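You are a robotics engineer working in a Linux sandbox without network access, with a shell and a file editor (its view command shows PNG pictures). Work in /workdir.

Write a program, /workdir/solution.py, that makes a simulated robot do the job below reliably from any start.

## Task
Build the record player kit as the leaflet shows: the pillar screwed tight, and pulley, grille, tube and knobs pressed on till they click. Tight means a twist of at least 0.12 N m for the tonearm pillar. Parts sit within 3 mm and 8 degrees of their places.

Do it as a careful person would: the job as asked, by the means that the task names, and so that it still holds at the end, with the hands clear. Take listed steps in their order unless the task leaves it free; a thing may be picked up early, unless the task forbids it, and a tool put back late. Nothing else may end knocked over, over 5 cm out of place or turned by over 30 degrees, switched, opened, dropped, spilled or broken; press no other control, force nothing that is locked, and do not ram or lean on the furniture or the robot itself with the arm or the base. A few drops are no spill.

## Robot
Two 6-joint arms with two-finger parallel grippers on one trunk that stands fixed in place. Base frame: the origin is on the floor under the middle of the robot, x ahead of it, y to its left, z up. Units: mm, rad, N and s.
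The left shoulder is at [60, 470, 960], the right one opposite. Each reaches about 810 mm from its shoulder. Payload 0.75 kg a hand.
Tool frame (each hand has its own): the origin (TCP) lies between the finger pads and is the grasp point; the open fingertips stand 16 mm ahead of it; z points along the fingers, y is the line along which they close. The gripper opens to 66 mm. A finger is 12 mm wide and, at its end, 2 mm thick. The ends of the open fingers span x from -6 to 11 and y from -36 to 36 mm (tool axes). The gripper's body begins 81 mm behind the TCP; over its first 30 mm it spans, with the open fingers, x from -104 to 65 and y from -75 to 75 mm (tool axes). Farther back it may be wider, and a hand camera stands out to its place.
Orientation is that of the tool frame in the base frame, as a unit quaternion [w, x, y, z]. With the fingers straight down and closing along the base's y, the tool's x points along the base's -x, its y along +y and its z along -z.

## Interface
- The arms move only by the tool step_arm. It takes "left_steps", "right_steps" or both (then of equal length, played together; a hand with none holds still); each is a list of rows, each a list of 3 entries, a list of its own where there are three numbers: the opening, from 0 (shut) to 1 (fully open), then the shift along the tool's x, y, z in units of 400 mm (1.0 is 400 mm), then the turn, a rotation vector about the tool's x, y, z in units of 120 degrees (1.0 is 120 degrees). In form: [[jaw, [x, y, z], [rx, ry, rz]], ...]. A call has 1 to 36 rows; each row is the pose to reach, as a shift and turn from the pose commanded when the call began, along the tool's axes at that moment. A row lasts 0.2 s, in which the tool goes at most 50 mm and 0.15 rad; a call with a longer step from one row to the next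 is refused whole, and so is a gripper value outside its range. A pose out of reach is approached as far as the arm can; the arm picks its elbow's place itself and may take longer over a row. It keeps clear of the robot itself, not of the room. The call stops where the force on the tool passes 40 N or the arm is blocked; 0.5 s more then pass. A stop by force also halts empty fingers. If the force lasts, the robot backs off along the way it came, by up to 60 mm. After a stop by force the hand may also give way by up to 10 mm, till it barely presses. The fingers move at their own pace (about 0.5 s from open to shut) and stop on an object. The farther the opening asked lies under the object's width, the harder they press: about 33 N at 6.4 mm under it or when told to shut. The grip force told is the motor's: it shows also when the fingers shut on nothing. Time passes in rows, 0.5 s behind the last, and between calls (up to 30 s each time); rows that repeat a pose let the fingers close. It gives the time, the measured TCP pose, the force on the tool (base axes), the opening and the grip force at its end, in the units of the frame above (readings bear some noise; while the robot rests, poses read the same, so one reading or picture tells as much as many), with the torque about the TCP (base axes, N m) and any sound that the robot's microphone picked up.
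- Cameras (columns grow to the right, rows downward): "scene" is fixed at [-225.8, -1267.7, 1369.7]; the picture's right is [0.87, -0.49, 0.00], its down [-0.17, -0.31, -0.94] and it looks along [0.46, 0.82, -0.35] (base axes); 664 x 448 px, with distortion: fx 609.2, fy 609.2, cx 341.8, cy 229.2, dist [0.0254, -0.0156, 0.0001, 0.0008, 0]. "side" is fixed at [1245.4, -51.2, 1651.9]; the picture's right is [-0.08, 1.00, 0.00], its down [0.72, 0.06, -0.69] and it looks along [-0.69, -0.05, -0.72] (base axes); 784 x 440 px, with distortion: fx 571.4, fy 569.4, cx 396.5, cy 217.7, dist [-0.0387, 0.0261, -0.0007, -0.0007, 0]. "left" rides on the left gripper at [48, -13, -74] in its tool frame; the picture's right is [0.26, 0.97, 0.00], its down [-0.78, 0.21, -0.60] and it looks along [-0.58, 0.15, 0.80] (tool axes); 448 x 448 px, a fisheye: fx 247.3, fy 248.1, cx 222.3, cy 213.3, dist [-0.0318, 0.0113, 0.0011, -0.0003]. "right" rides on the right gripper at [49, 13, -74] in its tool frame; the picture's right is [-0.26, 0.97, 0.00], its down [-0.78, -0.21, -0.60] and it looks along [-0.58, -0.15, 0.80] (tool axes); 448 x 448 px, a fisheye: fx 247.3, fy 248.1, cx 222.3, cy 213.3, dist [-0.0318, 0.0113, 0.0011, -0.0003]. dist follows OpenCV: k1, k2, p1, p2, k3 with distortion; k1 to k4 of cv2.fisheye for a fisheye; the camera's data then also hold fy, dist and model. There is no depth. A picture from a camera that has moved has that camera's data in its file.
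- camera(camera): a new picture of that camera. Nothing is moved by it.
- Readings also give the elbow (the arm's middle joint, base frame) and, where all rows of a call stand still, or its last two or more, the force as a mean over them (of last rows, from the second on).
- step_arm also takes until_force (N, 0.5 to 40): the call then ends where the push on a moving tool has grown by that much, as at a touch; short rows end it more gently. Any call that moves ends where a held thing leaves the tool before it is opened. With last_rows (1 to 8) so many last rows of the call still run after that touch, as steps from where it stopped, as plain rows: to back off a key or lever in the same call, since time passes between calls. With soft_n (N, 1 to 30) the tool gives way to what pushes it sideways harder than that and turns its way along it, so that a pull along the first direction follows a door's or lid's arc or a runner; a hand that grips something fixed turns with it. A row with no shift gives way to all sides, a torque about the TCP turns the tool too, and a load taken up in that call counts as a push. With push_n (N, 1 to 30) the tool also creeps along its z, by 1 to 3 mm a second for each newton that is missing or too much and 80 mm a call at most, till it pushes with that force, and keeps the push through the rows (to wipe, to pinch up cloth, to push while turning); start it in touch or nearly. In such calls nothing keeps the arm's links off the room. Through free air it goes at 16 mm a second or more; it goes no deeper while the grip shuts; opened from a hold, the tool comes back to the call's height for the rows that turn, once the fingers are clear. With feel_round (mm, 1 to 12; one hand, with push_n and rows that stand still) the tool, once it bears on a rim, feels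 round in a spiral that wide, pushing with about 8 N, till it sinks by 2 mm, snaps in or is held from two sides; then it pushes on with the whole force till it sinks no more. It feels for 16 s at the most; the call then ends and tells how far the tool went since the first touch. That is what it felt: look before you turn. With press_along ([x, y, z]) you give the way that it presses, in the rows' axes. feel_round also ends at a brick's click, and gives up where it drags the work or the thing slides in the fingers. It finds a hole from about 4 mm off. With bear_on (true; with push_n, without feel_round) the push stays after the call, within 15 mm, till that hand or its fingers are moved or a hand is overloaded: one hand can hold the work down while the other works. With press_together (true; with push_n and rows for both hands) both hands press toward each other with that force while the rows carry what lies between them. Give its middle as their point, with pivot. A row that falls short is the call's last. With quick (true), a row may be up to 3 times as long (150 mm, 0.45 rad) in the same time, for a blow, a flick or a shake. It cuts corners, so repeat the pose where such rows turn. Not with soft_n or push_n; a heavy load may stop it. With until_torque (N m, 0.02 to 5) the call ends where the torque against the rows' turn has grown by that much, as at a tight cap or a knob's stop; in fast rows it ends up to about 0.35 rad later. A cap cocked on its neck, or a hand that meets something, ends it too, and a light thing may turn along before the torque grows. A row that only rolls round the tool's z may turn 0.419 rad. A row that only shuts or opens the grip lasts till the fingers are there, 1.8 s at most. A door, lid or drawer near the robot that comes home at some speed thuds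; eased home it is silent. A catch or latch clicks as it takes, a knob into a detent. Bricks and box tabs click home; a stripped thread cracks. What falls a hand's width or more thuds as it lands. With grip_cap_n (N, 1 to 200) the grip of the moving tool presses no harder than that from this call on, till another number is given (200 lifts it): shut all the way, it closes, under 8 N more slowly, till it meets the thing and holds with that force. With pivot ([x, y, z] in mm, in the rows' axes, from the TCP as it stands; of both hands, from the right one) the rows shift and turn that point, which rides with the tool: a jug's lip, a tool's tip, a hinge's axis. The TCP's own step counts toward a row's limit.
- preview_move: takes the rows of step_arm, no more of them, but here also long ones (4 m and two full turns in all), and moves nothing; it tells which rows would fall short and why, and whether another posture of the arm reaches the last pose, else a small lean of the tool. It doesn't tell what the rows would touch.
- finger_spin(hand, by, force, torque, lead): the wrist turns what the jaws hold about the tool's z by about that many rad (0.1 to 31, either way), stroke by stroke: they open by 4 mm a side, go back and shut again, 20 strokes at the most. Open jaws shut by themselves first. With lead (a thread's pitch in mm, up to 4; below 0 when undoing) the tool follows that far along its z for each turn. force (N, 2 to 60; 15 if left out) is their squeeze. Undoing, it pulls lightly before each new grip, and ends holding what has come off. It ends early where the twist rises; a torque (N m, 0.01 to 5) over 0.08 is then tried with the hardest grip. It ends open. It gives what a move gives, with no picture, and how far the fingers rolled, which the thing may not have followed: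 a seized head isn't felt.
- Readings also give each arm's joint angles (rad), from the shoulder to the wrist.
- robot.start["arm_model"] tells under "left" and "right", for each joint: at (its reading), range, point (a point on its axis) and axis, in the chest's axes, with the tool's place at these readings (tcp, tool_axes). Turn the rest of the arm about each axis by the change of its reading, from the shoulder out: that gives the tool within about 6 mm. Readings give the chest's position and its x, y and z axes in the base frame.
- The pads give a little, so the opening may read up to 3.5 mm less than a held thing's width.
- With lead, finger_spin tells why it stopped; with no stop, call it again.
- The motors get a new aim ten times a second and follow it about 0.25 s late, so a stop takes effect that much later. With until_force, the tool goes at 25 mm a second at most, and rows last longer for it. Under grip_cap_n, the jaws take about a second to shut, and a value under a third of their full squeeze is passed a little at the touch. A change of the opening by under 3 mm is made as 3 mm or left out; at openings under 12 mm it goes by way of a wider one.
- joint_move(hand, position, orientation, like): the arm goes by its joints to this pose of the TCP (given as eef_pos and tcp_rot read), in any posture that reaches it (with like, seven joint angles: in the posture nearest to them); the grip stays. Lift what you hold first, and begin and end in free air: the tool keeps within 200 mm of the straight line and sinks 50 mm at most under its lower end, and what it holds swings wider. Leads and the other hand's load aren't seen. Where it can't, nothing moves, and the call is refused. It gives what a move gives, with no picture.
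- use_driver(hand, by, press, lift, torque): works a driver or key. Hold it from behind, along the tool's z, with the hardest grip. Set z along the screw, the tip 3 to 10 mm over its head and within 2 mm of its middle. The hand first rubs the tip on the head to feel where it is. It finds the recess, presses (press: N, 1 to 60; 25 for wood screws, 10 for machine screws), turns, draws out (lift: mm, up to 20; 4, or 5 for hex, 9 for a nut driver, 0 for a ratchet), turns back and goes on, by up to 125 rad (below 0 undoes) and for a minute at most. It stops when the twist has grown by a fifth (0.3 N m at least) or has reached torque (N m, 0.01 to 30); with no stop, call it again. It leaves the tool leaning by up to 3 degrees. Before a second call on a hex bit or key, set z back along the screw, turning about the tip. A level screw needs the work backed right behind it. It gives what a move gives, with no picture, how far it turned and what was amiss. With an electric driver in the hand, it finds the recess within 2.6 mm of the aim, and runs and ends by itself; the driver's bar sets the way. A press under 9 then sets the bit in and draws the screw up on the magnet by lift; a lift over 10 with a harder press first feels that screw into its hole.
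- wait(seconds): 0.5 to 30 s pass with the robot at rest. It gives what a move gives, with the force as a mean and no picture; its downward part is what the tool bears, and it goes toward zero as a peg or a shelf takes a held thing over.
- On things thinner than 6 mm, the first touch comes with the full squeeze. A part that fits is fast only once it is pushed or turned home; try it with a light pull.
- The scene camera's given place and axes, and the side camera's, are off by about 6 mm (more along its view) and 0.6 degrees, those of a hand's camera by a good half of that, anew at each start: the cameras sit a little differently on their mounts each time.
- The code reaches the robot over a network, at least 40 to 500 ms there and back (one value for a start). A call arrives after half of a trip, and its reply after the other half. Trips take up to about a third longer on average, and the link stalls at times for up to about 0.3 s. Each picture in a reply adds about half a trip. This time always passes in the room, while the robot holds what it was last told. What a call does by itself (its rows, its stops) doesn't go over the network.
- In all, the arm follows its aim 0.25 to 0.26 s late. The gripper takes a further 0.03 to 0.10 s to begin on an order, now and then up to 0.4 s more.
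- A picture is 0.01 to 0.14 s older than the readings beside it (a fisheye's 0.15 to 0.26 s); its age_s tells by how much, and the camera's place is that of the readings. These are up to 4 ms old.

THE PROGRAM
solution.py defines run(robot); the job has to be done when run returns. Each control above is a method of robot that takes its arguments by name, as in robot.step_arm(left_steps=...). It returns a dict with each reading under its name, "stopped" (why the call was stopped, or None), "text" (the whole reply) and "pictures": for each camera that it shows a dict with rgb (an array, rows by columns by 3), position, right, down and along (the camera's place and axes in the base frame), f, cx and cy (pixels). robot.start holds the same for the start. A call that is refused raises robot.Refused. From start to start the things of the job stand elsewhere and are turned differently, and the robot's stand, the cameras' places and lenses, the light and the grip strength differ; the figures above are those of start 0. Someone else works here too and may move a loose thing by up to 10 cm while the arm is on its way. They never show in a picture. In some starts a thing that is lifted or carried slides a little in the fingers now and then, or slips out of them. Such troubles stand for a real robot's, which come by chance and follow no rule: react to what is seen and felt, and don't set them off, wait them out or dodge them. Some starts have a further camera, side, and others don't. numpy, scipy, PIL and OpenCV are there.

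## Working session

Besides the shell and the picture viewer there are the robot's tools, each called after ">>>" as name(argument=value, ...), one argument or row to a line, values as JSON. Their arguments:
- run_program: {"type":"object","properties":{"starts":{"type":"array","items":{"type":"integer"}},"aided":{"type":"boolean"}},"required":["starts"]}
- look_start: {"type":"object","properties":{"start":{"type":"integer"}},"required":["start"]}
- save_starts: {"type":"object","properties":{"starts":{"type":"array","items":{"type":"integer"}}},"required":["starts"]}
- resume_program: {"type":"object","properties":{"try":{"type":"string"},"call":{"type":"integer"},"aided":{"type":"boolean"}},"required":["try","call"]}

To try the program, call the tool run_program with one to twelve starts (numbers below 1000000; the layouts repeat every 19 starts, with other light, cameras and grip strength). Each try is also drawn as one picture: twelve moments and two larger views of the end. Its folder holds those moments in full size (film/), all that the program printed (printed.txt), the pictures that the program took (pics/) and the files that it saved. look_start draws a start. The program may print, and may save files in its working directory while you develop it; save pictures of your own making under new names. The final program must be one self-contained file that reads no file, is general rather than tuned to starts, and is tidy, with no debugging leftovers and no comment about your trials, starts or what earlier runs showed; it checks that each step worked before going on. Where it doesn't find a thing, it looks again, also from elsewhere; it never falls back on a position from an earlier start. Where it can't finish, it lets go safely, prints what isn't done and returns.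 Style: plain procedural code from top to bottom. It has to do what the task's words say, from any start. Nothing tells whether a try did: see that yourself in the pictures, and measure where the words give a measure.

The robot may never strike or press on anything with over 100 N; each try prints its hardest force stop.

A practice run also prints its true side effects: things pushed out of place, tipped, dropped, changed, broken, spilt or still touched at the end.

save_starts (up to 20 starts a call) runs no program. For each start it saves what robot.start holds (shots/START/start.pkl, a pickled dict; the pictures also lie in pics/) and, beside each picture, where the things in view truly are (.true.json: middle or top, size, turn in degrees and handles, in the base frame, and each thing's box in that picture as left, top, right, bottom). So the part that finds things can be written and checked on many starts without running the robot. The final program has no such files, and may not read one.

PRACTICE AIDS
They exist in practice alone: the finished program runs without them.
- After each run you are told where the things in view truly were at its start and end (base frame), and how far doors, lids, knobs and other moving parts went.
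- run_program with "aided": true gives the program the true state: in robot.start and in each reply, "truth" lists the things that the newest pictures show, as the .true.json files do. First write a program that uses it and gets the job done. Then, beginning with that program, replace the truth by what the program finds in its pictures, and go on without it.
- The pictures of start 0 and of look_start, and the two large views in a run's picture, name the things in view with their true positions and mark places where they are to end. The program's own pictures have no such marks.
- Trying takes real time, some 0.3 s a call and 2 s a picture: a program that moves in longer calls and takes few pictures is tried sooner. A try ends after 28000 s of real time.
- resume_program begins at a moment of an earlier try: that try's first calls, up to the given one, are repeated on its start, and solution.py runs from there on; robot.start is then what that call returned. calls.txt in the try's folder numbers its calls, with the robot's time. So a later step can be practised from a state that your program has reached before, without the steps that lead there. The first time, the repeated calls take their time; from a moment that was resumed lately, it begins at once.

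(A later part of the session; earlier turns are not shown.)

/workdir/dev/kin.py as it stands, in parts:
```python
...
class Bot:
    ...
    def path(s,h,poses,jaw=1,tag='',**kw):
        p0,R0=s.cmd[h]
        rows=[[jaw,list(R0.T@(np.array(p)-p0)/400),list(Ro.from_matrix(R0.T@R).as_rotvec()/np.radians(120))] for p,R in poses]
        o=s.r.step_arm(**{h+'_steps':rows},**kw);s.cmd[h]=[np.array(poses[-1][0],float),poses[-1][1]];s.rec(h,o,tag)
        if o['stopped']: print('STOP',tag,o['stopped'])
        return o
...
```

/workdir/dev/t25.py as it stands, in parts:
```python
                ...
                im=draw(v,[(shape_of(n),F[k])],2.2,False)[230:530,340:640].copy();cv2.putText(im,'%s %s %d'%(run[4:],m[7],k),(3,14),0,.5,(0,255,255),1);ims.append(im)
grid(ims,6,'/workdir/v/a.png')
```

>>> run_program(
  starts=[15200,15203,15206,15207,15208,15212,15214,15217,15218,15204,15209,15216],
)

```text
start 15200: the program ran to its end; ended at 2702 s after 1716 calls; force stops 0; side effects: none; picture: runs/053_start15200/film.png
truly, at the start (base frame, mm): player plinth middle [550.0, 70.0, 772.0], turned -90.0 degrees; brass bearing bush middle [514.0, 237.0, 752.0], turned -27.0 degrees; small motor middle [444.0, 231.0, 755.0], turned -3.0 degrees; rubber idler wheel middle [511.0, -314.0, 751.0], turned -91.0 degrees; drive hub middle [447.0, 339.0, 770.0], turned 48.0 degrees; turntable platter middle [600.0, 380.0, 765.0], turned 0.0 degrees; singles adapter middle [440.0, -333.0, 751.0], turned -90.0 degrees; forked arm rest middle [590.0, -210.0, 782.0], turned -90.0 degrees; tonearm middle [547.0, -145.0, 764.0], turned -90.0 degrees; counterweight middle [519.0, -92.0, 749.0], turned -11.0 degrees; pickup cartridge middle [569.0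, -262.0, 758.0], turned -180.0 degrees; small speaker middle [724.0, -314.0, 755.0], turned 152.0 degrees; motor pulley middle [623.0, -220.0, 753.0], turned 31.0 degrees; tonearm pillar middle [690.0, -222.0, 757.0], turned 114.0 degrees; speaker grille middle [590.0, -333.0, 753.0], turned -90.0 degrees; amplifier tube middle [681.0, -156.0, 756.0], turned 51.0 degrees
truly, at the end (base frame, mm): player plinth middle [290.0, 38.0, 772.0], turned -90.0 degrees; small motor middle [255.0, 143.0, 781.0], turned -78.0 degrees; rubber idler wheel middle [274.0, 130.0, 798.0], turned -174.0 degrees; drive hub middle [290.0, 93.0, 800.0], turned -78.0 degrees; turntable platter middle [290.0, 93.0, 812.0], turned -152.0 degrees; singles adapter middle [290.0, 94.0, 822.0], turned -67.0 degrees; forked arm rest middle [262.0, -17.0, 802.0], turned -90.0 degrees; tonearm middle [299.0, -18.0, 832.0], turned -90.0 degrees; counterweight middle [379.0, -18.0, 832.0], turned -90.0 degrees; pickup cartridge middle [216.0, -18.0, 833.0], turned 89.0 degrees; small speaker middle [362.0, -74.0, 778.0], turned -43.0 degrees; motor pulley middle [255.0, 143.0, 797.0], turned 67.0 degrees; tonearm pillar middle [352.0, -17.0, 804.0], turned -41.0 degrees; speaker grille middle [362.0, -74.0, 788.0], turned 19.0 degrees; amplifier tube middle [295.0, -74.0, 804.0], turned -28.0 degrees; ribbed knob middle [206.0, -79.0, 793.0], turned 0.0 degrees
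Setback: the motor is not where it was
Setback: the counterweight is not held as it should be
The record player is built.

start 15203: the program ran to its end; ended at 2406 s after 1657 calls; force stops 0; side effects: none; picture: runs/053_start15203/film.png
truly, at the start (base frame, mm): player plinth middle [550.0, -26.0, 772.0], turned -92.0 degrees; brass bearing bush middle [506.0, 450.0, 753.0], turned 101.0 degrees; small motor middle [370.0, 360.0, 755.0], turned 51.0 degrees; rubber idler wheel middle [721.0, -400.0, 745.0], turned 37.0 degrees; drive hub middle [470.0, 236.0, 770.0], turned -71.0 degrees; turntable platter middle [600.0, 280.0, 765.0], turned 0.0 degrees; singles adapter middle [410.0, -387.0, 751.0], turned 113.0 degrees; forked arm rest middle [590.0, -310.0, 782.0], turned -90.0 degrees; tonearm middle [547.0, -245.0, 764.0], turned -90.0 degrees; counterweight middle [553.0, -190.0, 752.0], turned -98.0 degrees; pickup cartridge middle [535.0, -361.0, 758.0], turned 10.0 degrees; small speaker middle [652.0, -392.0, 757.0], turned -10.0 degrees; motor pulley middle [520.0, -279.0, 753.0], turned 34.0 degrees; tonearm pillar middle [718.0, -289.0, 751.0], turned -1.0 degrees; speaker grille middle [564.0, -425.0, 753.0], turned 117.0 degrees; amplifier tube middle [705.0, -342.0, 755.0], turned -30.0 degrees
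truly, at the end (base frame, mm): player plinth middle [288.0, -28.0, 772.0], turned -92.0 degrees; brass bearing bush middle [290.0, 28.0, 777.0], turned 24.0 degrees; small motor middle [256.0, 79.0, 781.0], turned 12.0 degrees; rubber idler wheel middle [274.0, 65.0, 798.0], turned 177.0 degrees; drive hub middle [290.0, 28.0, 800.0], turned -32.0 degrees; turntable platter middle [290.0, 28.0, 812.0], turned -151.0 degrees; singles adapter middle [290.0, 28.0, 822.0], turned 105.0 degrees; forked arm rest middle [259.0, -81.0, 802.0], turned -92.0 degrees; tonearm middle [295.0, -83.0, 832.0], turned -92.0 degrees; counterweight middle [376.0, -85.0, 832.0], turned 88.0 degrees; pickup cartridge middle [213.0, -80.0, 833.0], turned -89.0 degrees; small speaker middle [357.0, -141.0, 778.0], turned 28.0 degrees; motor pulley middle [256.0, 79.0, 797.0], turned 165.0 degrees; tonearm pillar middle [349.0, -84.0, 804.0], turned -90.0 degrees; speaker grille middle [357.0, -142.0, 788.0], turned -137.0 degrees; amplifier tube middle [290.0, -140.0, 804.0], turned 15.0 degrees
The record player is built.

start 15206: the program ran to its end; ended at 2736 s after 1971 calls; force stops 1, the hardest at 40 N; side effects: none; picture: runs/053_start15206/film.png
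truly, at the start (base frame, mm): player plinth middle [479.0, -19.0, 772.0], turned 167.0 degrees; brass bearing bush middle [470.0, 212.0, 759.0], turned -88.0 degrees; small motor middle [413.0, 131.0, 755.0], turned -136.0 degrees; rubber idler wheel middle [515.0, -433.0, 751.0], turned -90.0 degrees; drive hub middle [462.0, 326.0, 770.0], turned 166.0 degrees; turntable platter middle [600.0, 280.0, 765.0], turned 0.0 degrees; singles adapter middle [412.0, -236.0, 751.0], turned 78.0 degrees; forked arm rest middle [590.0, -310.0, 782.0], turned -90.0 degrees; tonearm middle [547.0, -245.0, 764.0], turned -90.0 degrees; counterweight middle [650.0, -337.0, 758.0], turned 140.0 degrees; pickup cartridge middle [541.0, -364.0, 758.0], turned -115.0 degrees; small speaker middle [674.0, -406.0, 758.0], turned 21.0 degrees; motor pulley middle [714.0, -333.0, 747.0], turned 89.0 degrees; tonearm pillar middle [636.0, -296.0, 757.0], turned -79.0 degrees; speaker grille middle [590.0, -433.0, 753.0], turned -90.0 degrees; amplifier tube middle [743.0, -289.0, 751.0], turned 168.0 degrees
truly, at the end (base frame, mm): player plinth middle [363.0, -27.0, 772.0], turned 166.0 degrees; brass bearing bush middle [416.0, -41.0, 777.0], turned 68.0 degrees; small motor middle [473.0, -18.0, 781.0], turned -117.0 degrees; rubber idler wheel middle [456.0, -32.0, 798.0], turned -33.0 degrees; drive hub middle [416.0, -41.0, 800.0], turned 87.0 degrees; turntable platter middle [416.0, -42.0, 812.0], turned -150.0 degrees; singles adapter middle [416.0, -41.0, 822.0], turned 167.0 degrees; forked arm rest middle [316.0, 13.0, 802.0], turned 166.0 degrees; tonearm middle [307.0, -22.0, 832.0], turned 166.0 degrees; counterweight middle [288.0, -100.0, 832.0], turned 166.0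 degrees; pickup cartridge middle [327.0, 59.0, 834.0], turned -14.0 degrees; small speaker middle [237.0, -70.0, 778.0], turned -38.0 degrees; motor pulley middle [473.0, -18.0, 797.0], turned 12.0 degrees; tonearm pillar middle [295.0, -74.0, 804.0], turned -58.0 degrees; speaker grille middle [237.0, -70.0, 788.0], turned -71.0 degrees; amplifier tube middle [253.0, -5.0, 804.0], turned 56.0 degrees
Setback: the cartridge is not where it was
Setback: the platter is not held as it should be
Setback: the cartridge doesn't go in
The record player is built.

start 15207: the program ran to its end; ended at 2586 s after 1898 calls; force stops 2, the hardest at 44 N; side effects: none; picture: runs/053_start15207/film.png
truly, at the start (base frame, mm): player plinth middle [476.0, -34.0, 772.0], turned -174.0 degrees; brass bearing bush middle [502.0, 162.0, 759.0], turned 85.0 degrees; small motor middle [363.0, 219.0, 755.0], turned 101.0 degrees; rubber idler wheel middle [725.0, -335.0, 745.0], turned -46.0 degrees; drive hub middle [356.0, 308.0, 762.0], turned -52.0 degrees; turntable platter middle [600.0, 280.0, 765.0], turned 0.0 degrees; singles adapter middle [405.0, -467.0, 750.0], turned -104.0 degrees; forked arm rest middle [590.0, -310.0, 782.0], turned -90.0 degrees; tonearm middle [547.0, -245.0, 764.0], turned -90.0 degrees; counterweight middle [687.0, -255.0, 758.0], turned -56.0 degrees; pickup cartridge middle [705.0, -152.0, 748.0], turned 15.0 degrees; small speaker middle [665.0, -433.0, 758.0], turned -90.0 degrees; motor pulley middle [538.0, -382.0, 753.0], turned 32.0 degrees; tonearm pillar middle [626.0, -290.0, 757.0], turned -139.0 degrees; speaker grille middle [590.0, -433.0, 753.0], turned -90.0 degrees; amplifier tube middle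 [629.0, -359.0, 756.0], turned -168.0 degrees
truly, at the end (base frame, mm): player plinth middle [340.0, -13.0, 772.0], turned -175.0 degrees; brass bearing bush middle [394.0, -8.0, 777.0], turned 64.0 degrees; small motor middle [441.0, 33.0, 781.0], turned -146.0 degrees; rubber idler wheel middle [430.0, 14.0, 798.0], turned 10.0 degrees; drive hub middle [395.0, -8.0, 800.0], turned -90.0 degrees; turntable platter middle [395.0, -8.0, 812.0], turned -143.0 degrees; singles adapter middle [395.0, -8.0, 822.0], turned -13.0 degrees; forked arm rest middle [282.0, 10.0, 802.0], turned -175.0 degrees; tonearm middle [286.0, -26.0, 832.0], turned -175.0 degrees; counterweight middle [294.0, -106.0, 832.0], turned 5.0 degrees; pickup cartridge middle [278.0, 57.0, 833.0], turned 5.0 degrees; small speaker middle [235.0, -95.0, 778.0], turned -69.0 degrees; motor pulley middle [441.0, 33.0, 797.0], turned 32.0 degrees; tonearm pillar middle [291.0, -80.0, 804.0], turned -62.0 degrees; speaker grille middle [235.0, -95.0, 788.0], turned -48.0 degrees; amplifier tube middle [229.0, -28.0, 804.0], turned -25.0 degrees
Setback: the cartridge couldn't be taken as it lay
Setback: the plinth is not where it was
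The record player is built.

start 15208: the program ran to its end; ended at 2269 s after 1640 calls; force stops 0; side effects: none; picture: runs/053_start15208/film.png
truly, at the start (base frame, mm): player plinth middle [550.0, 120.0, 772.0], turned -90.0 degrees; brass bearing bush middle [524.0, 535.0, 759.0], turned -157.0 degrees; small motor middle [364.0, 504.0, 755.0], turned -111.0 degrees; rubber idler wheel middle [507.0, -263.0, 751.0], turned -118.0 degrees; drive hub middle [462.0, 445.0, 770.0], turned 126.0 degrees; turntable platter middle [602.0, 413.0, 765.0], turned 0.0 degrees; singles adapter middle [440.0, -283.0, 751.0], turned -90.0 degrees; forked arm rest middle [590.0, -160.0, 782.0], turned -90.0 degrees; tonearm middle [522.0, -77.0, 755.0], turned -106.0 degrees; counterweight middle [546.0, -135.0, 758.0], turned 53.0 degrees; pickup cartridge middle [590.0, -220.0, 760.0], turned -90.0 degrees; small speaker middle [722.0, -235.0, 751.0], turned 73.0 degrees; motor pulley middle [533.0, -205.0, 753.0], turned 32.0 degrees; tonearm pillar middle [687.0, -119.0, 757.0], turned 36.0 degrees; speaker grille middle [590.0, -283.0, 753.0], turned -90.0 degrees; amplifier tube middle [672.0, -57.0, 754.0], turned 74.0 degrees
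truly, at the end (base frame, mm): player plinth middle [292.0, 87.0, 772.0], turned -90.0 degrees; brass bearing bush middle [292.0, 142.0, 777.0], turned 146.0 degrees; small motor middle [257.0, 192.0, 781.0], turned 158.0 degrees; rubber idler wheel middle [275.0, 179.0, 798.0], turned 62.0 degrees; drive hub middle [292.0, 142.0, 800.0], turned 173.0 degrees; turntable platter middle [292.0, 141.0, 812.0], turned -121.0 degrees; singles adapter middle [292.0, 142.0, 822.0], turned 153.0 degrees; forked arm rest middle [264.0, 32.0, 802.0], turned 89.0 degrees; tonearm middle [301.0, 31.0, 832.0], turned -90.0 degrees; counterweight middle [381.0, 31.0, 832.0], turned 90.0 degrees; pickup cartridge middle [218.0, 32.0, 834.0], turned -91.0 degrees; small speaker middle [363.0, -25.0, 778.0], turned -160.0 degrees; motor pulley middle [257.0, 192.0, 797.0], turned 116.0 degrees; tonearm pillar middle [354.0, 31.0, 804.0], turned -25.0 degrees; speaker grille middle [363.0, -26.0, 788.0], turned 14.0 degrees; amplifier tube middle [296.0, -25.0, 804.0], turned 46.0 degrees
Setback: the platter is not held as it should be
Setback: the tube couldn't be taken as it lay
The record player is built.

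start 15212: the program ran to its end; ended at 2275 s after 1660 calls; force stops 0; side effects: none; picture: runs/053_start15212/film.png
truly, at the start (base frame, mm): player plinth middle [550.0, 20.0, 772.0], turned -90.0 degrees; brass bearing bush middle [464.0, 415.0, 759.0], turned 160.0 degrees; small motor middle [449.0, 243.0, 767.0], turned -84.0 degrees; rubber idler wheel middle [515.0, -383.0, 751.0], turned -90.0 degrees; drive hub middle [436.0, 359.0, 770.0], turned 154.0 degrees; turntable platter middle [600.0, 344.0, 765.0], turned 6.0 degrees; singles adapter middle [454.0, -393.0, 751.0], turned 19.0 degrees; forked arm rest middle [590.0, -260.0, 782.0], turned -90.0 degrees; tonearm middle [547.0, -195.0, 764.0], turned -90.0 degrees; counterweight middle [671.0, -173.0, 758.0], turned -147.0 degrees; pickup cartridge middle [625.0, -240.0, 758.0], turned 169.0 degrees; small speaker middle [665.0, -383.0, 758.0], turned -90.0 degrees; motor pulley middle [515.0, -320.0, 753.0], turned -90.0 degrees; tonearm pillar middle [595.0, -149.0, 751.0], turned 80.0 degrees; speaker grille middle [590.0, -383.0, 753.0], turned -90.0 degrees; amplifier tube middle [563.0, -307.0, 757.0], turned 56.0 degrees
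truly, at the end (base frame, mm): player plinth middle [289.0, -15.0, 772.0], turned -91.0 degrees; brass bearing bush middle [290.0, 40.0, 777.0], turned 105.0 degrees; small motor middle [256.0, 91.0, 781.0], turned -106.0 degrees; rubber idler wheel middle [274.0, 77.0, 798.0], turned -24.0 degrees; drive hub middle [290.0, 40.0, 800.0], turned 133.0 degrees; turntable platter middle [290.0, 39.0, 812.0], turned 12.0 degrees; singles adapter middle [290.0, 39.0, 822.0], turned 25.0 degrees; forked arm rest middle [259.0, -70.0, 802.0], turned -92.0 degrees; tonearm middle [297.0, -71.0, 832.0], turned -91.0 degrees; counterweight middle [377.0, -72.0, 832.0], turned 89.0 degrees; pickup cartridge middle [214.0, -70.0, 833.0], turned -91.0 degrees; small speaker middle [358.0, -129.0, 778.0], turned -18.0 degrees; motor pulley middle [256.0, 91.0, 797.0], turned 51.0 degrees; tonearm pillar middle [350.0, -72.0, 804.0], turned -137.0 degrees; speaker grille middle [358.0, -129.0, 788.0], turned 14.0 degrees; amplifier tube middle [291.0, -128.0, 804.0], turned -109.0 degrees
Setback: the platter is not held as it should be
The record player is built.

start 15214: the program ran to its end; ended at 2659 s after 1842 calls; force stops 0; side effects: none; picture: runs/053_start15214/film.png
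truly, at the start (base frame, mm): player plinth middle [550.0, -30.0, 772.0], turned -90.0 degrees; brass bearing bush middle [387.0, 363.0, 752.0], turned 116.0 degrees; small motor middle [495.0, 137.0, 761.0], turned -105.0 degrees; rubber idler wheel middle [508.0, -407.0, 751.0], turned -84.0 degrees; drive hub middle [372.0, 214.0, 764.0], turned 112.0 degrees; turntable platter middle [600.0, 280.0, 765.0], turned 0.0 degrees; singles adapter middle [443.0, -420.0, 751.0], turned 90.0 degrees; forked arm rest middle [590.0, -310.0, 782.0], turned -90.0 degrees; tonearm middle [547.0, -245.0, 764.0], turned -90.0 degrees; counterweight middle [632.0, -323.0, 758.0], turned -99.0 degrees; pickup cartridge middle [620.0, -195.0, 751.0], turned 69.0 degrees; small speaker middle [665.0, -433.0, 758.0], turned -90.0 degrees; motor pulley middle [545.0, -205.0, 747.0], turned -76.0 degrees; tonearm pillar middle [715.0, -384.0, 755.0], turned -50.0 degrees; speaker grille middle [590.0, -433.0, 753.0], turned -90.0 degrees; amplifier tube middle [521.0, -268.0, 756.0], turned 120.0 degrees
truly, at the end (base frame, mm): player plinth middle [298.0, -49.0, 772.0], turned -89.0 degrees; brass bearing bush middle [297.0, 6.0, 777.0], turned 44.0 degrees; small motor middle [260.0, 55.0, 781.0], turned -137.0 degrees; rubber idler wheel middle [279.0, 43.0, 798.0], turned 6.0 degrees; drive hub middle [297.0, 6.0, 800.0], turned 136.0 degrees; turntable platter middle [297.0, 6.0, 812.0], turned -148.0 degrees; singles adapter middle [297.0, 6.0, 822.0], turned 105.0 degrees; forked arm rest middle [272.0, -105.0, 802.0], turned -88.0 degrees; tonearm middle [309.0, -104.0, 832.0], turned -88.0 degrees; counterweight middle [390.0, -101.0, 832.0], turned 92.0 degrees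; pickup cartridge middle [226.0, -107.0, 833.0], turned 93.0 degrees; small speaker middle [373.0, -159.0, 778.0], turned 0.0 degrees; motor pulley middle [260.0, 55.0, 797.0], turned -60.0 degrees; tonearm pillar middle [362.0, -103.0, 804.0], turned -114.0 degrees; speaker grille middle [373.0, -159.0, 788.0], turned 22.0 degrees; amplifier tube middle [306.0, -161.0, 804.0], turned 84.0 degrees
Setback: the motor is not where it was
Setback: the platter is not held as it should be
Setback: the knob 2 is upside down
The record player is built.

start 15217: the program ran to its end; ended at 2402 s after 1787 calls; force stops 0; side effects: none; picture: runs/053_start15217/film.png
truly, at the start (base frame, mm): player plinth middle [550.0, -30.0, 772.0], turned -90.0 degrees; brass bearing bush middle [404.0, 379.0, 759.0], turned -4.0 degrees; small motor middle [638.0, 137.0, 761.0], turned -13.0 degrees; rubber idler wheel middle [515.0, -433.0, 751.0], turned -90.0 degrees; drive hub middle [432.0, 324.0, 770.0], turned -160.0 degrees; turntable platter middle [591.0, 282.0, 765.0], turned 3.0 degrees; singles adapter middle [406.0, -468.0, 750.0], turned -165.0 degrees; forked arm rest middle [590.0, -310.0, 782.0], turned -90.0 degrees; tonearm middle [560.0, -248.0, 757.0], turned -110.0 degrees; counterweight middle [515.0, -309.0, 758.0], turned -90.0 degrees; pickup cartridge middle [715.0, -310.0, 750.0], turned 151.0 degrees; small speaker middle [665.0, -433.0, 758.0], turned -90.0 degrees; motor pulley middle [692.0, -228.0, 753.0], turned 95.0 degrees; tonearm pillar middle [550.0, -352.0, 758.0], turned 141.0 degrees; speaker grille middle [590.0, -433.0, 753.0], turned -90.0 degrees; amplifier tube middle [670.0, -335.0, 757.0], turned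 47.0 degrees
truly, at the end (base frame, mm): player plinth middle [289.0, -28.0, 772.0], turned -90.0 degrees; brass bearing bush middle [289.0, 28.0, 777.0], turned -51.0 degrees; small motor middle [253.0, 77.0, 781.0], turned -15.0 degrees; rubber idler wheel middle [272.0, 65.0, 798.0], turned 53.0 degrees; drive hub middle [290.0, 28.0, 800.0], turned -118.0 degrees; turntable platter middle [290.0, 28.0, 812.0], turned 29.0 degrees; singles adapter middle [290.0, 28.0, 822.0], turned -148.0 degrees; forked arm rest middle [261.0, -83.0, 802.0], turned -90.0 degrees; tonearm middle [298.0, -82.0, 832.0], turned -90.0 degrees; counterweight middle [378.0, -83.0, 832.0], turned 90.0 degrees; pickup cartridge middle [246.0, -326.0, 752.0], turned -44.0 degrees; small speaker middle [665.0, -433.0, 758.0], turned -90.0 degrees; motor pulley middle [253.0, 77.0, 797.0], turned -158.0 degrees; tonearm pillar middle [351.0, -83.0, 804.0], turned -75.0 degrees; speaker grille middle [590.0, -433.0, 753.0], turned -90.0 degrees; amplifier tube middle [670.0, -333.0, 756.0], turned 69.0 degrees
Setback: the fingers missed the motor
Setback: the motor is not where it was
Setback: the pulley is not where it was
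Setback: the cartridge is not held as it should be
Setback: the cartridge is not held as it should be
Setback: the cartridge couldn't be taken as it lay
Setback: the cartridge couldn't be taken as it lay
Setback: the cartridge couldn't be taken as it lay
Setback: the cartridge couldn't be taken as it lay
Setback: the cartridge couldn't be taken as it lay
Setback: the cartridge couldn't be taken as it lay
Not done: cartridge, tube, speaker, grille, knob 1, knob 2

start 15218: the program ran to its end; ended at 2593 s after 1741 calls; force stops 1, the hardest at 47 N; side effects: none; picture: runs/053_start15218/film.png
truly, at the start (base frame, mm): player plinth middle [506.0, -33.0, 772.0], turned 176.0 degrees; brass bearing bush middle [693.0, 166.0, 759.0], turned 160.0 degrees; small motor middle [488.0, 169.0, 766.0], turned 123.0 degrees; rubber idler wheel middle [510.0, -407.0, 751.0], turned -174.0 degrees; drive hub middle [449.0, 287.0, 777.0], turned -91.0 degrees; turntable platter middle [609.0, 284.0, 765.0], turned -1.0 degrees; singles adapter middle [440.0, -433.0, 751.0], turned -90.0 degrees; forked arm rest middle [590.0, -310.0, 782.0], turned -90.0 degrees; tonearm middle [547.0, -245.0, 764.0], turned -90.0 degrees; counterweight middle [679.0, -241.0, 758.0], turned 114.0 degrees; pickup cartridge middle [677.0, -286.0, 758.0], turned -11.0 degrees; small speaker middle [665.0, -433.0, 758.0], turned -90.0 degrees; motor pulley middle [555.0, -333.0, 753.0], turned 177.0 degrees; tonearm pillar middle [549.0, -292.0, 757.0], turned 2.0 degrees; speaker grille middle [590.0, -433.0, 753.0], turned -90.0 degrees; amplifier tube middle [691.0, -330.0, 757.0], turned -113.0 degrees
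truly, at the end (base frame, mm): player plinth middle [354.0, -14.0, 772.0], turned 169.0 degrees; brass bearing bush middle [407.0, -24.0, 777.0], turned 178.0 degrees; small motor middle [463.0, 2.0, 781.0], turned -86.0 degrees; rubber idler wheel middle [447.0, -14.0, 798.0], turned 51.0 degrees; drive hub middle [408.0, -24.0, 800.0], turned -101.0 degrees; turntable platter middle [408.0, -24.0, 812.0], turned 4.0 degrees; singles adapter middle [408.0, -24.0, 822.0], turned -13.0 degrees; forked arm rest middle [305.0, 25.0, 802.0], turned 170.0 degrees; tonearm middle [297.0, -12.0, 832.0], turned 170.0 degrees; counterweight middle [284.0, -90.0, 832.0], turned 170.0 degrees; pickup cartridge middle [312.0, 70.0, 834.0], turned -10.0 degrees; small speaker middle [230.0, -63.0, 778.0], turned -111.0 degrees; motor pulley middle [463.0, 2.0, 797.0], turned 162.0 degrees; tonearm pillar middle [288.0, -64.0, 804.0], turned -113.0 degrees; speaker grille middle [230.0, -63.0, 788.0], turned -77.0 degrees; amplifier tube middle [243.0, 3.0, 804.0], turned -21.0 degrees
Setback: the bush is not where it was
Setback: the pillar is not where it was
The record player is built.

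start 15204: the program ran to its end; ended at 2606 s after 1904 calls; force stops 1, the hardest at 41 N; side effects: none; picture: runs/053_start15204/film.png
truly, at the start (base frame, mm): player plinth middle [482.0, 3.0, 772.0], turned -170.0 degrees; brass bearing bush middle [442.0, 506.0, 753.0], turned -71.0 degrees; small motor middle [480.0, 176.0, 755.0], turned -7.0 degrees; rubber idler wheel middle [515.0, -383.0, 751.0], turned -90.0 degrees; drive hub middle [370.0, 351.0, 765.0], turned -109.0 degrees; turntable platter middle [600.0, 330.0, 765.0], turned 0.0 degrees; singles adapter middle [444.0, -404.0, 751.0], turned -160.0 degrees; forked arm rest middle [590.0, -260.0, 782.0], turned -90.0 degrees; tonearm middle [547.0, -195.0, 764.0], turned -90.0 degrees; counterweight middle [550.0, -256.0, 758.0], turned -177.0 degrees; pickup cartridge middle [535.0, -319.0, 758.0], turned 159.0 degrees; small speaker middle [665.0, -383.0, 758.0], turned -90.0 degrees; motor pulley middle [564.0, -156.0, 747.0], turned 104.0 degrees; tonearm pillar middle [582.0, -353.0, 770.0], turned 9.0 degrees; speaker grille middle [590.0, -383.0, 753.0], turned -90.0 degrees; amplifier tube middle [760.0, -392.0, 751.0], turned -41.0 degrees
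truly, at the end (base frame, mm): player plinth middle [340.0, -27.0, 772.0], turned -169.0 degrees; small motor middle [435.0, 29.0, 781.0], turned -37.0 degrees; rubber idler wheel middle [427.0, 8.0, 798.0], turned -38.0 degrees; drive hub middle [393.0, -16.0, 800.0], turned 30.0 degrees; turntable platter middle [393.0, -17.0, 812.0], turned -63.0 degrees; singles adapter middle [393.0, -16.0, 822.0], turned -134.0 degrees; forked arm rest middle [281.0, -10.0, 802.0], turned -170.0 degrees; tonearm middle [288.0, -46.0, 832.0], turned -169.0 degrees; counterweight middle [303.0, -124.0, 832.0], turned -169.0 degrees; pickup cartridge middle [273.0, 36.0, 833.0], turned -168.0 degrees; small speaker middle [244.0, -119.0, 778.0], turned -96.0 degrees; motor pulley middle [435.0, 29.0, 797.0], turned 92.0 degrees; tonearm pillar middle [298.0, -98.0, 804.0], turned -102.0 degrees; speaker grille middle [244.0, -119.0, 788.0], turned -58.0 degrees; amplifier tube middle [231.0, -53.0, 804.0], turned -46.0 degrees; ribbed knob middle [209.0, 33.0, 793.0], turned -20.0 degrees
Setback: the tube is not where it was
The record player is built.

start 15209: the program ran to its end; ended at 2651 s after 1861 calls; force stops 1, the hardest at 40 N; side effects: none; picture: runs/053_start15209/film.png
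truly, at the start (base frame, mm): player plinth middle [531.0, 69.0, 772.0], turned 79.0 degrees; brass bearing bush middle [460.0, 477.0, 759.0], turned 145.0 degrees; small motor middle [407.0, 334.0, 766.0], turned -122.0 degrees; rubber idler wheel middle [515.0, -333.0, 751.0], turned -90.0 degrees; drive hub middle [436.0, 401.0, 777.0], turned -87.0 degrees; turntable platter middle [595.0, 409.0, 765.0], turned 3.0 degrees; singles adapter middle [423.0, -332.0, 751.0], turned -1.0 degrees; forked arm rest middle [590.0, -210.0, 782.0], turned -90.0 degrees; tonearm middle [547.0, -145.0, 764.0], turned -90.0 degrees; counterweight middle [693.0, -136.0, 758.0], turned -15.0 degrees; pickup cartridge middle [590.0, -270.0, 760.0], turned -90.0 degrees; small speaker middle [693.0, -325.0, 758.0], turned 1.0 degrees; motor pulley middle [554.0, -258.0, 753.0], turned -18.0 degrees; tonearm pillar middle [720.0, -186.0, 752.0], turned -38.0 degrees; speaker grille middle [577.0, -324.0, 753.0], turned 8.0 degrees; amplifier tube middle [756.0, -258.0, 751.0], turned -171.0 degrees
truly, at the end (base frame, mm): player plinth middle [338.0, 65.0, 772.0], turned 71.0 degrees; brass bearing bush middle [320.0, 13.0, 777.0], turned 86.0 degrees; small motor middle [339.0, -46.0, 781.0], turned -156.0 degrees; rubber idler wheel middle [325.0, -28.0, 798.0], turned 22.0 degrees; drive hub middle [320.0, 13.0, 800.0], turned -136.0 degrees; turntable platter middle [320.0, 13.0, 812.0], turned 29.0 degrees; singles adapter middle [320.0, 13.0, 823.0], turned 36.0 degrees; forked arm rest middle [382.0, 108.0, 802.0], turned -109.0 degrees; tonearm middle [346.0, 120.0, 832.0], turned 71.0 degrees; counterweight middle [271.0, 146.0, 832.0], turned -109.0 degrees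; pickup cartridge middle [425.0, 92.0, 834.0], turned -109.0 degrees; small speaker middle [305.0, 194.0, 778.0], turned 3.0 degrees; motor pulley middle [339.0, -46.0, 797.0], turned 90.0 degrees; tonearm pillar middle [297.0, 137.0, 804.0], turned -107.0 degrees; speaker grille middle [305.0, 194.0, 788.0], turned 13.0 degrees; amplifier tube middle [369.0, 173.0, 804.0], turned 0.0 degrees
Setback: the fingers missed the tube
The record player is built.

start 15216: the program ran to its end; ended at 2874 s after 1849 calls; force stops 0; side effects: none; picture: runs/053_start15216/film.png
truly, at the start (base frame, mm): player plinth middle [550.0, 20.0, 772.0], turned -90.0 degrees; brass bearing bush middle [409.0, 432.0, 759.0], turned -11.0 degrees; small motor middle [410.0, 179.0, 755.0], turned 13.0 degrees; rubber idler wheel middle [521.0, -357.0, 751.0], turned 85.0 degrees; drive hub middle [473.0, 302.0, 770.0], turned 91.0 degrees; turntable platter middle [595.0, 323.0, 765.0], turned -3.0 degrees; singles adapter middle [465.0, -373.0, 751.0], turned -29.0 degrees; forked arm rest middle [590.0, -260.0, 782.0], turned -90.0 degrees; tonearm middle [547.0, -195.0, 764.0], turned -90.0 degrees; counterweight middle [695.0, -148.0, 752.0], turned -158.0 degrees; pickup cartridge middle [552.0, -249.0, 758.0], turned -11.0 degrees; small speaker middle [665.0, -383.0, 758.0], turned -90.0 degrees; motor pulley middle [626.0, -149.0, 747.0], turned 178.0 degrees; tonearm pillar middle [677.0, -237.0, 757.0], turned -74.0 degrees; speaker grille middle [590.0, -383.0, 753.0], turned -90.0 degrees; amplifier tube middle [678.0, -284.0, 757.0], turned 180.0 degrees
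truly, at the end (base frame, mm): player plinth middle [289.0, -5.0, 772.0], turned -90.0 degrees; brass bearing bush middle [289.0, 50.0, 777.0], turned -52.0 degrees; small motor middle [254.0, 100.0, 781.0], turned -112.0 degrees; rubber idler wheel middle [272.0, 88.0, 798.0], turned -53.0 degrees; drive hub middle [289.0, 50.0, 800.0], turned 74.0 degrees; turntable platter middle [290.0, 50.0, 812.0], turned 31.0 degrees; singles adapter middle [290.0, 50.0, 822.0], turned -3.0 degrees; forked arm rest middle [261.0, -60.0, 802.0], turned -90.0 degrees; tonearm middle [298.0, -60.0, 832.0], turned -90.0 degrees; counterweight middle [379.0, -60.0, 832.0], turned 90.0 degrees; pickup cartridge middle [216.0, -59.0, 833.0], turned -90.0 degrees; small speaker middle [361.0, -117.0, 778.0], turned 1.0 degrees; motor pulley middle [254.0, 100.0, 797.0], turned 79.0 degrees; tonearm pillar middle [351.0, -60.0, 804.0], turned -79.0 degrees; speaker grille middle [361.0, -117.0, 788.0], turned 10.0 degrees; amplifier tube middle [294.0, -117.0, 804.0], turned -100.0 degrees
Setback: the fingers missed the counterweight
Setback: the counterweight couldn't be taken as it lay
The record player is built.
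```

View /workdir/runs/053_start15217/film.png

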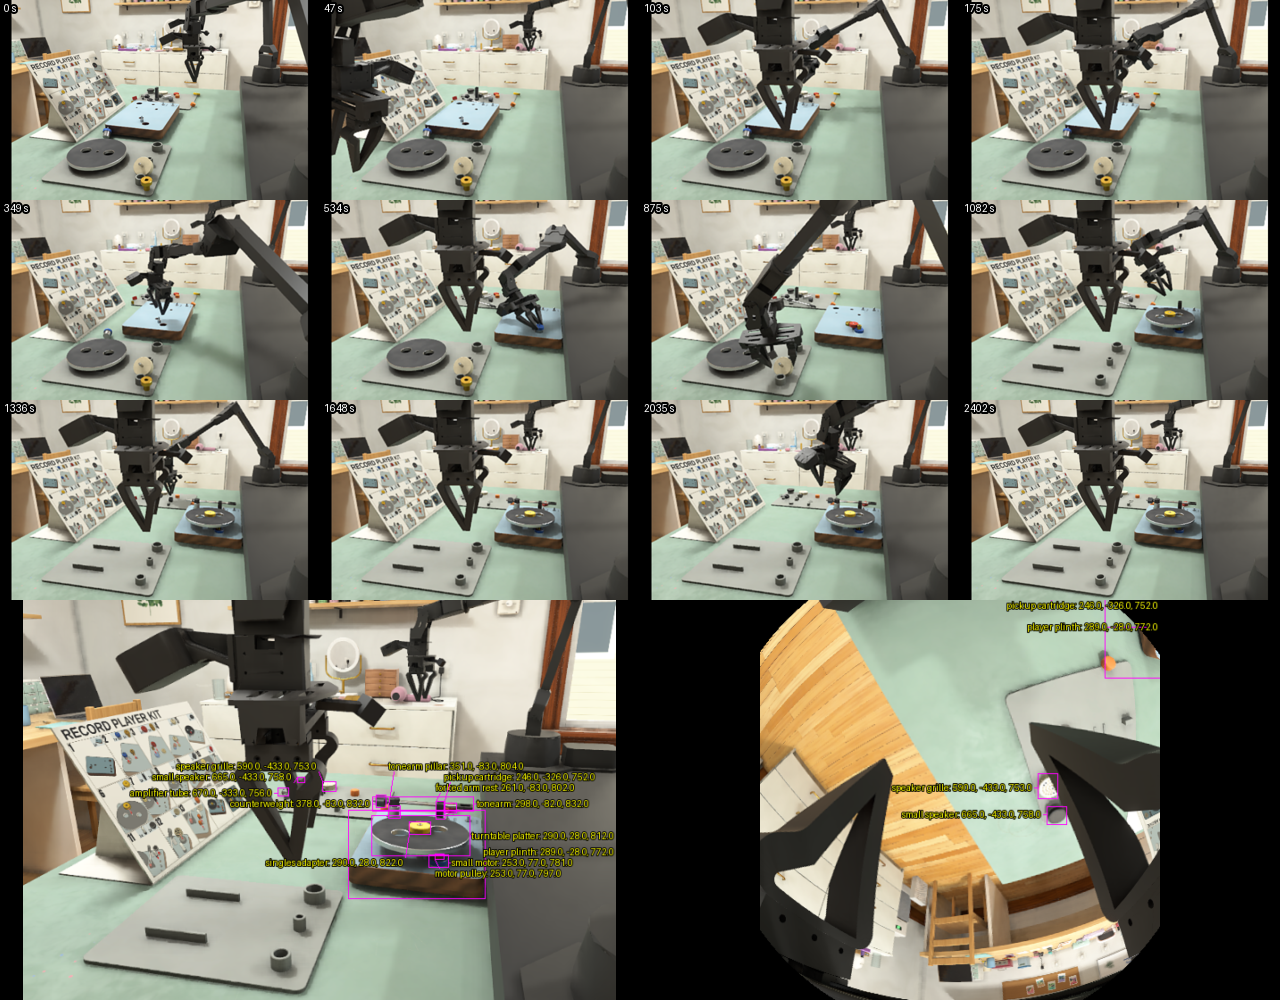

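```bash
cd /workdir && cp solution.py dev/final_053.py && ls runs/053_start15217 && ls runs/053_start15217/pics | wc -l && ls runs/053_start15217/pics | tail -130 | grep png | tr '\n' ' '; tail -5 runs/053_start15217/calls.txt | cut -c1-300
```

```text
calls.txt
film
film.png
pics
printed.txt
solution.py
714
415_right.png 418_right.png 423_left.png 435_left.png 439_left.png 458_left.png 462_left.png 466_left.png 469_left.png 498_left.png 501_left.png 504_left.png 510_right.png 513_right.png 516_right.png 519_right.png 523_right.png 526_right.png 542_right.png 547_right.png 568_right.png 571_right.png 574_right.png 579_left.png 597_left.png 600_left.png 603_left.png 609_right.png 621_right.png 625_right.png 649_right.png 652_right.png 655_right.png 661_left.png 677_left.png 681_left.png 700_left.png 704_left.png 708_left.png 711_left.png 722_left.png 726_left.png 730_left.png 749_left.png 752_left.png 756_left.png 760_right.png 772_right.png 776_right.png 797_right.png 801_right.png 804_right.png 808_right.png 824_right.png 828_right.png 848_right.png 852_right.png 855_right.png 858_right.png 873_right.png 877_right.png 896_right.png 900_right.png 903_right.png 906_right.png 1783 2394.8 s step_arm
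1784 2395.6 s joint_move
1785 2396.3 s step_arm
1786 2396.4 s camera
1787 2402.1 s step_arm
```

```bash
cd /workdir && ls runs/053_start15217/pics | grep png | awk -F_ '$1>1150' | sort -n | tr '\n' ' '; cat > dev/sheet.py <<'E'
# sheet.py run_start from to [size] : contact sheet of the program's pictures
import sys,glob,cv2,numpy as np,os
r,s=sys.argv[1].split('_');a,b=int(sys.argv[2]),int(sys.argv[3]);z=int(sys.argv[4]) if sys.argv[4:] else 224
F=sorted((int(os.path.basename(f).split('_')[0]),f) for f in glob.glob(f'/workdir/runs/{r}_start{s}/pics/*.png'))
I=[]
for n,f in F:
    if a<=n<=b:
        im=cv2.resize(cv2.imread(f)[40:360,64:384],(z,z),interpolation=cv2.INTER_AREA);cv2.putText(im,str(n)+f.split('_')[-1][0],(2,14),0,.5,(0,255,255),1);I.append(im)
w=1344//z
I+=[I[0]*0]*(-len(I)%w)
cv2.imwrite('/workdir/v/a.png',np.vstack([np.hstack(I[i:i+w]) for i in range(0,len(I),w)]))
E
rm -f v/a.png; python3 dev/sheet.py 053_15217 1200 1560 168
```

```text
1163_right.png 1166_right.png 1169_right.png 1172_right.png 1176_right.png 1179_right.png 1182_right.png 1185_right.png 1189_right.png 1193_right.png 1196_right.png 1210_left.png 1232_left.png 1235_left.png 1238_left.png 1242_left.png 1246_left.png 1249_left.png 1252_left.png 1257_right.png 1260_right.png 1263_right.png 1267_right.png 1270_right.png 1273_right.png 1276_right.png 1280_right.png 1283_right.png 1286_right.png 1290_left.png 1293_left.png 1296_left.png 1303_right.png 1306_right.png 1309_right.png 1312_right.png 1316_right.png 1319_right.png 1322_right.png 1325_right.png 1329_right.png 1332_right.png 1335_right.png 1338_right.png 1342_right.png 1345_right.png 1348_right.png 1351_right.png 1355_right.png 1358_right.png 1362_left.png 1366_left.png 1369_left.png 1373_left.png 1376_left.png 1379_left.png 1382_left.png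 1386_left.png 1389_left.png 1393_left.png 1397_left.png 1400_left.png 1404_right.png 1408_right.png 1411_right.png 1414_right.png 1417_right.png 1421_right.png 1424_right.png 1427_right.png 1430_right.png 1434_right.png 1437_right.png 1441_right.png 1444_right.png 1448_right.png 1451_right.png 1454_right.png 1457_right.png 1461_right.png 1465_left.png 1469_left.png 1472_left.png 1475_left.png 1478_left.png 1482_left.png 1485_left.png 1488_left.png 1491_left.png 1495_left.png 1498_left.png 1501_left.png 1506_right.png 1509_right.png 1513_right.png 1516_right.png 1519_right.png 1522_right.png 1526_right.png 1529_right.png 1532_right.png 1535_right.png 1539_right.png 1542_right.png 1545_right.png 1548_right.png 1552_right.png 1555_right.png 1558_right.png 1562_right.png 1568_left.png 1571_left.png 1574_left.png 1577_left.png 1582_left.png 1585_left.png 1588_left.png 1591_left.png 1595_left.png 1599_left.png 1602_left.png 1606_left.png 1610_right.png 1613_right.png 1616_right.png 1620_right.png 1623_right.png 1626_right.png 1629_right.png 1633_right.png 1637_right.png 1640_right.png 1645_right.png 1648_right.png 1651_right.png 1654_right.png 1658_right.png 1662_right.png 1665_right.png 1668_right.png 1673_left.png 1676_left.png 1680_left.png 1683_left.png 1686_left.png 1689_left.png 1693_left.png 1696_left.png 1699_left.png 1702_left.png 1706_left.png 1709_left.png 1713_right.png 1716_right.png 1720_right.png 1724_right.png 1727_right.png 1731_right.png 1735_right.png 1738_right.png 1741_right.png 1744_right.png 1750_right.png 1753_right.png 1756_right.png 1759_right.png 1763_right.png 1766_right.png 1769_right.png 1772_right.png 1777_left.png 1781_left.png 1784_left.png 1787_left.png 1790_left.png 1794_left.png 1797_left.png 1800_left.png 1803_left.png 1807_left.png 1811_left.png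 1814_left.png 1819_right.png 1822_right.png 1825_right.png 1829_right.png 1832_right.png 1835_right.png 1839_right.png 1843_right.png 1846_right.png 1850_right.png 1854_right.png 
```

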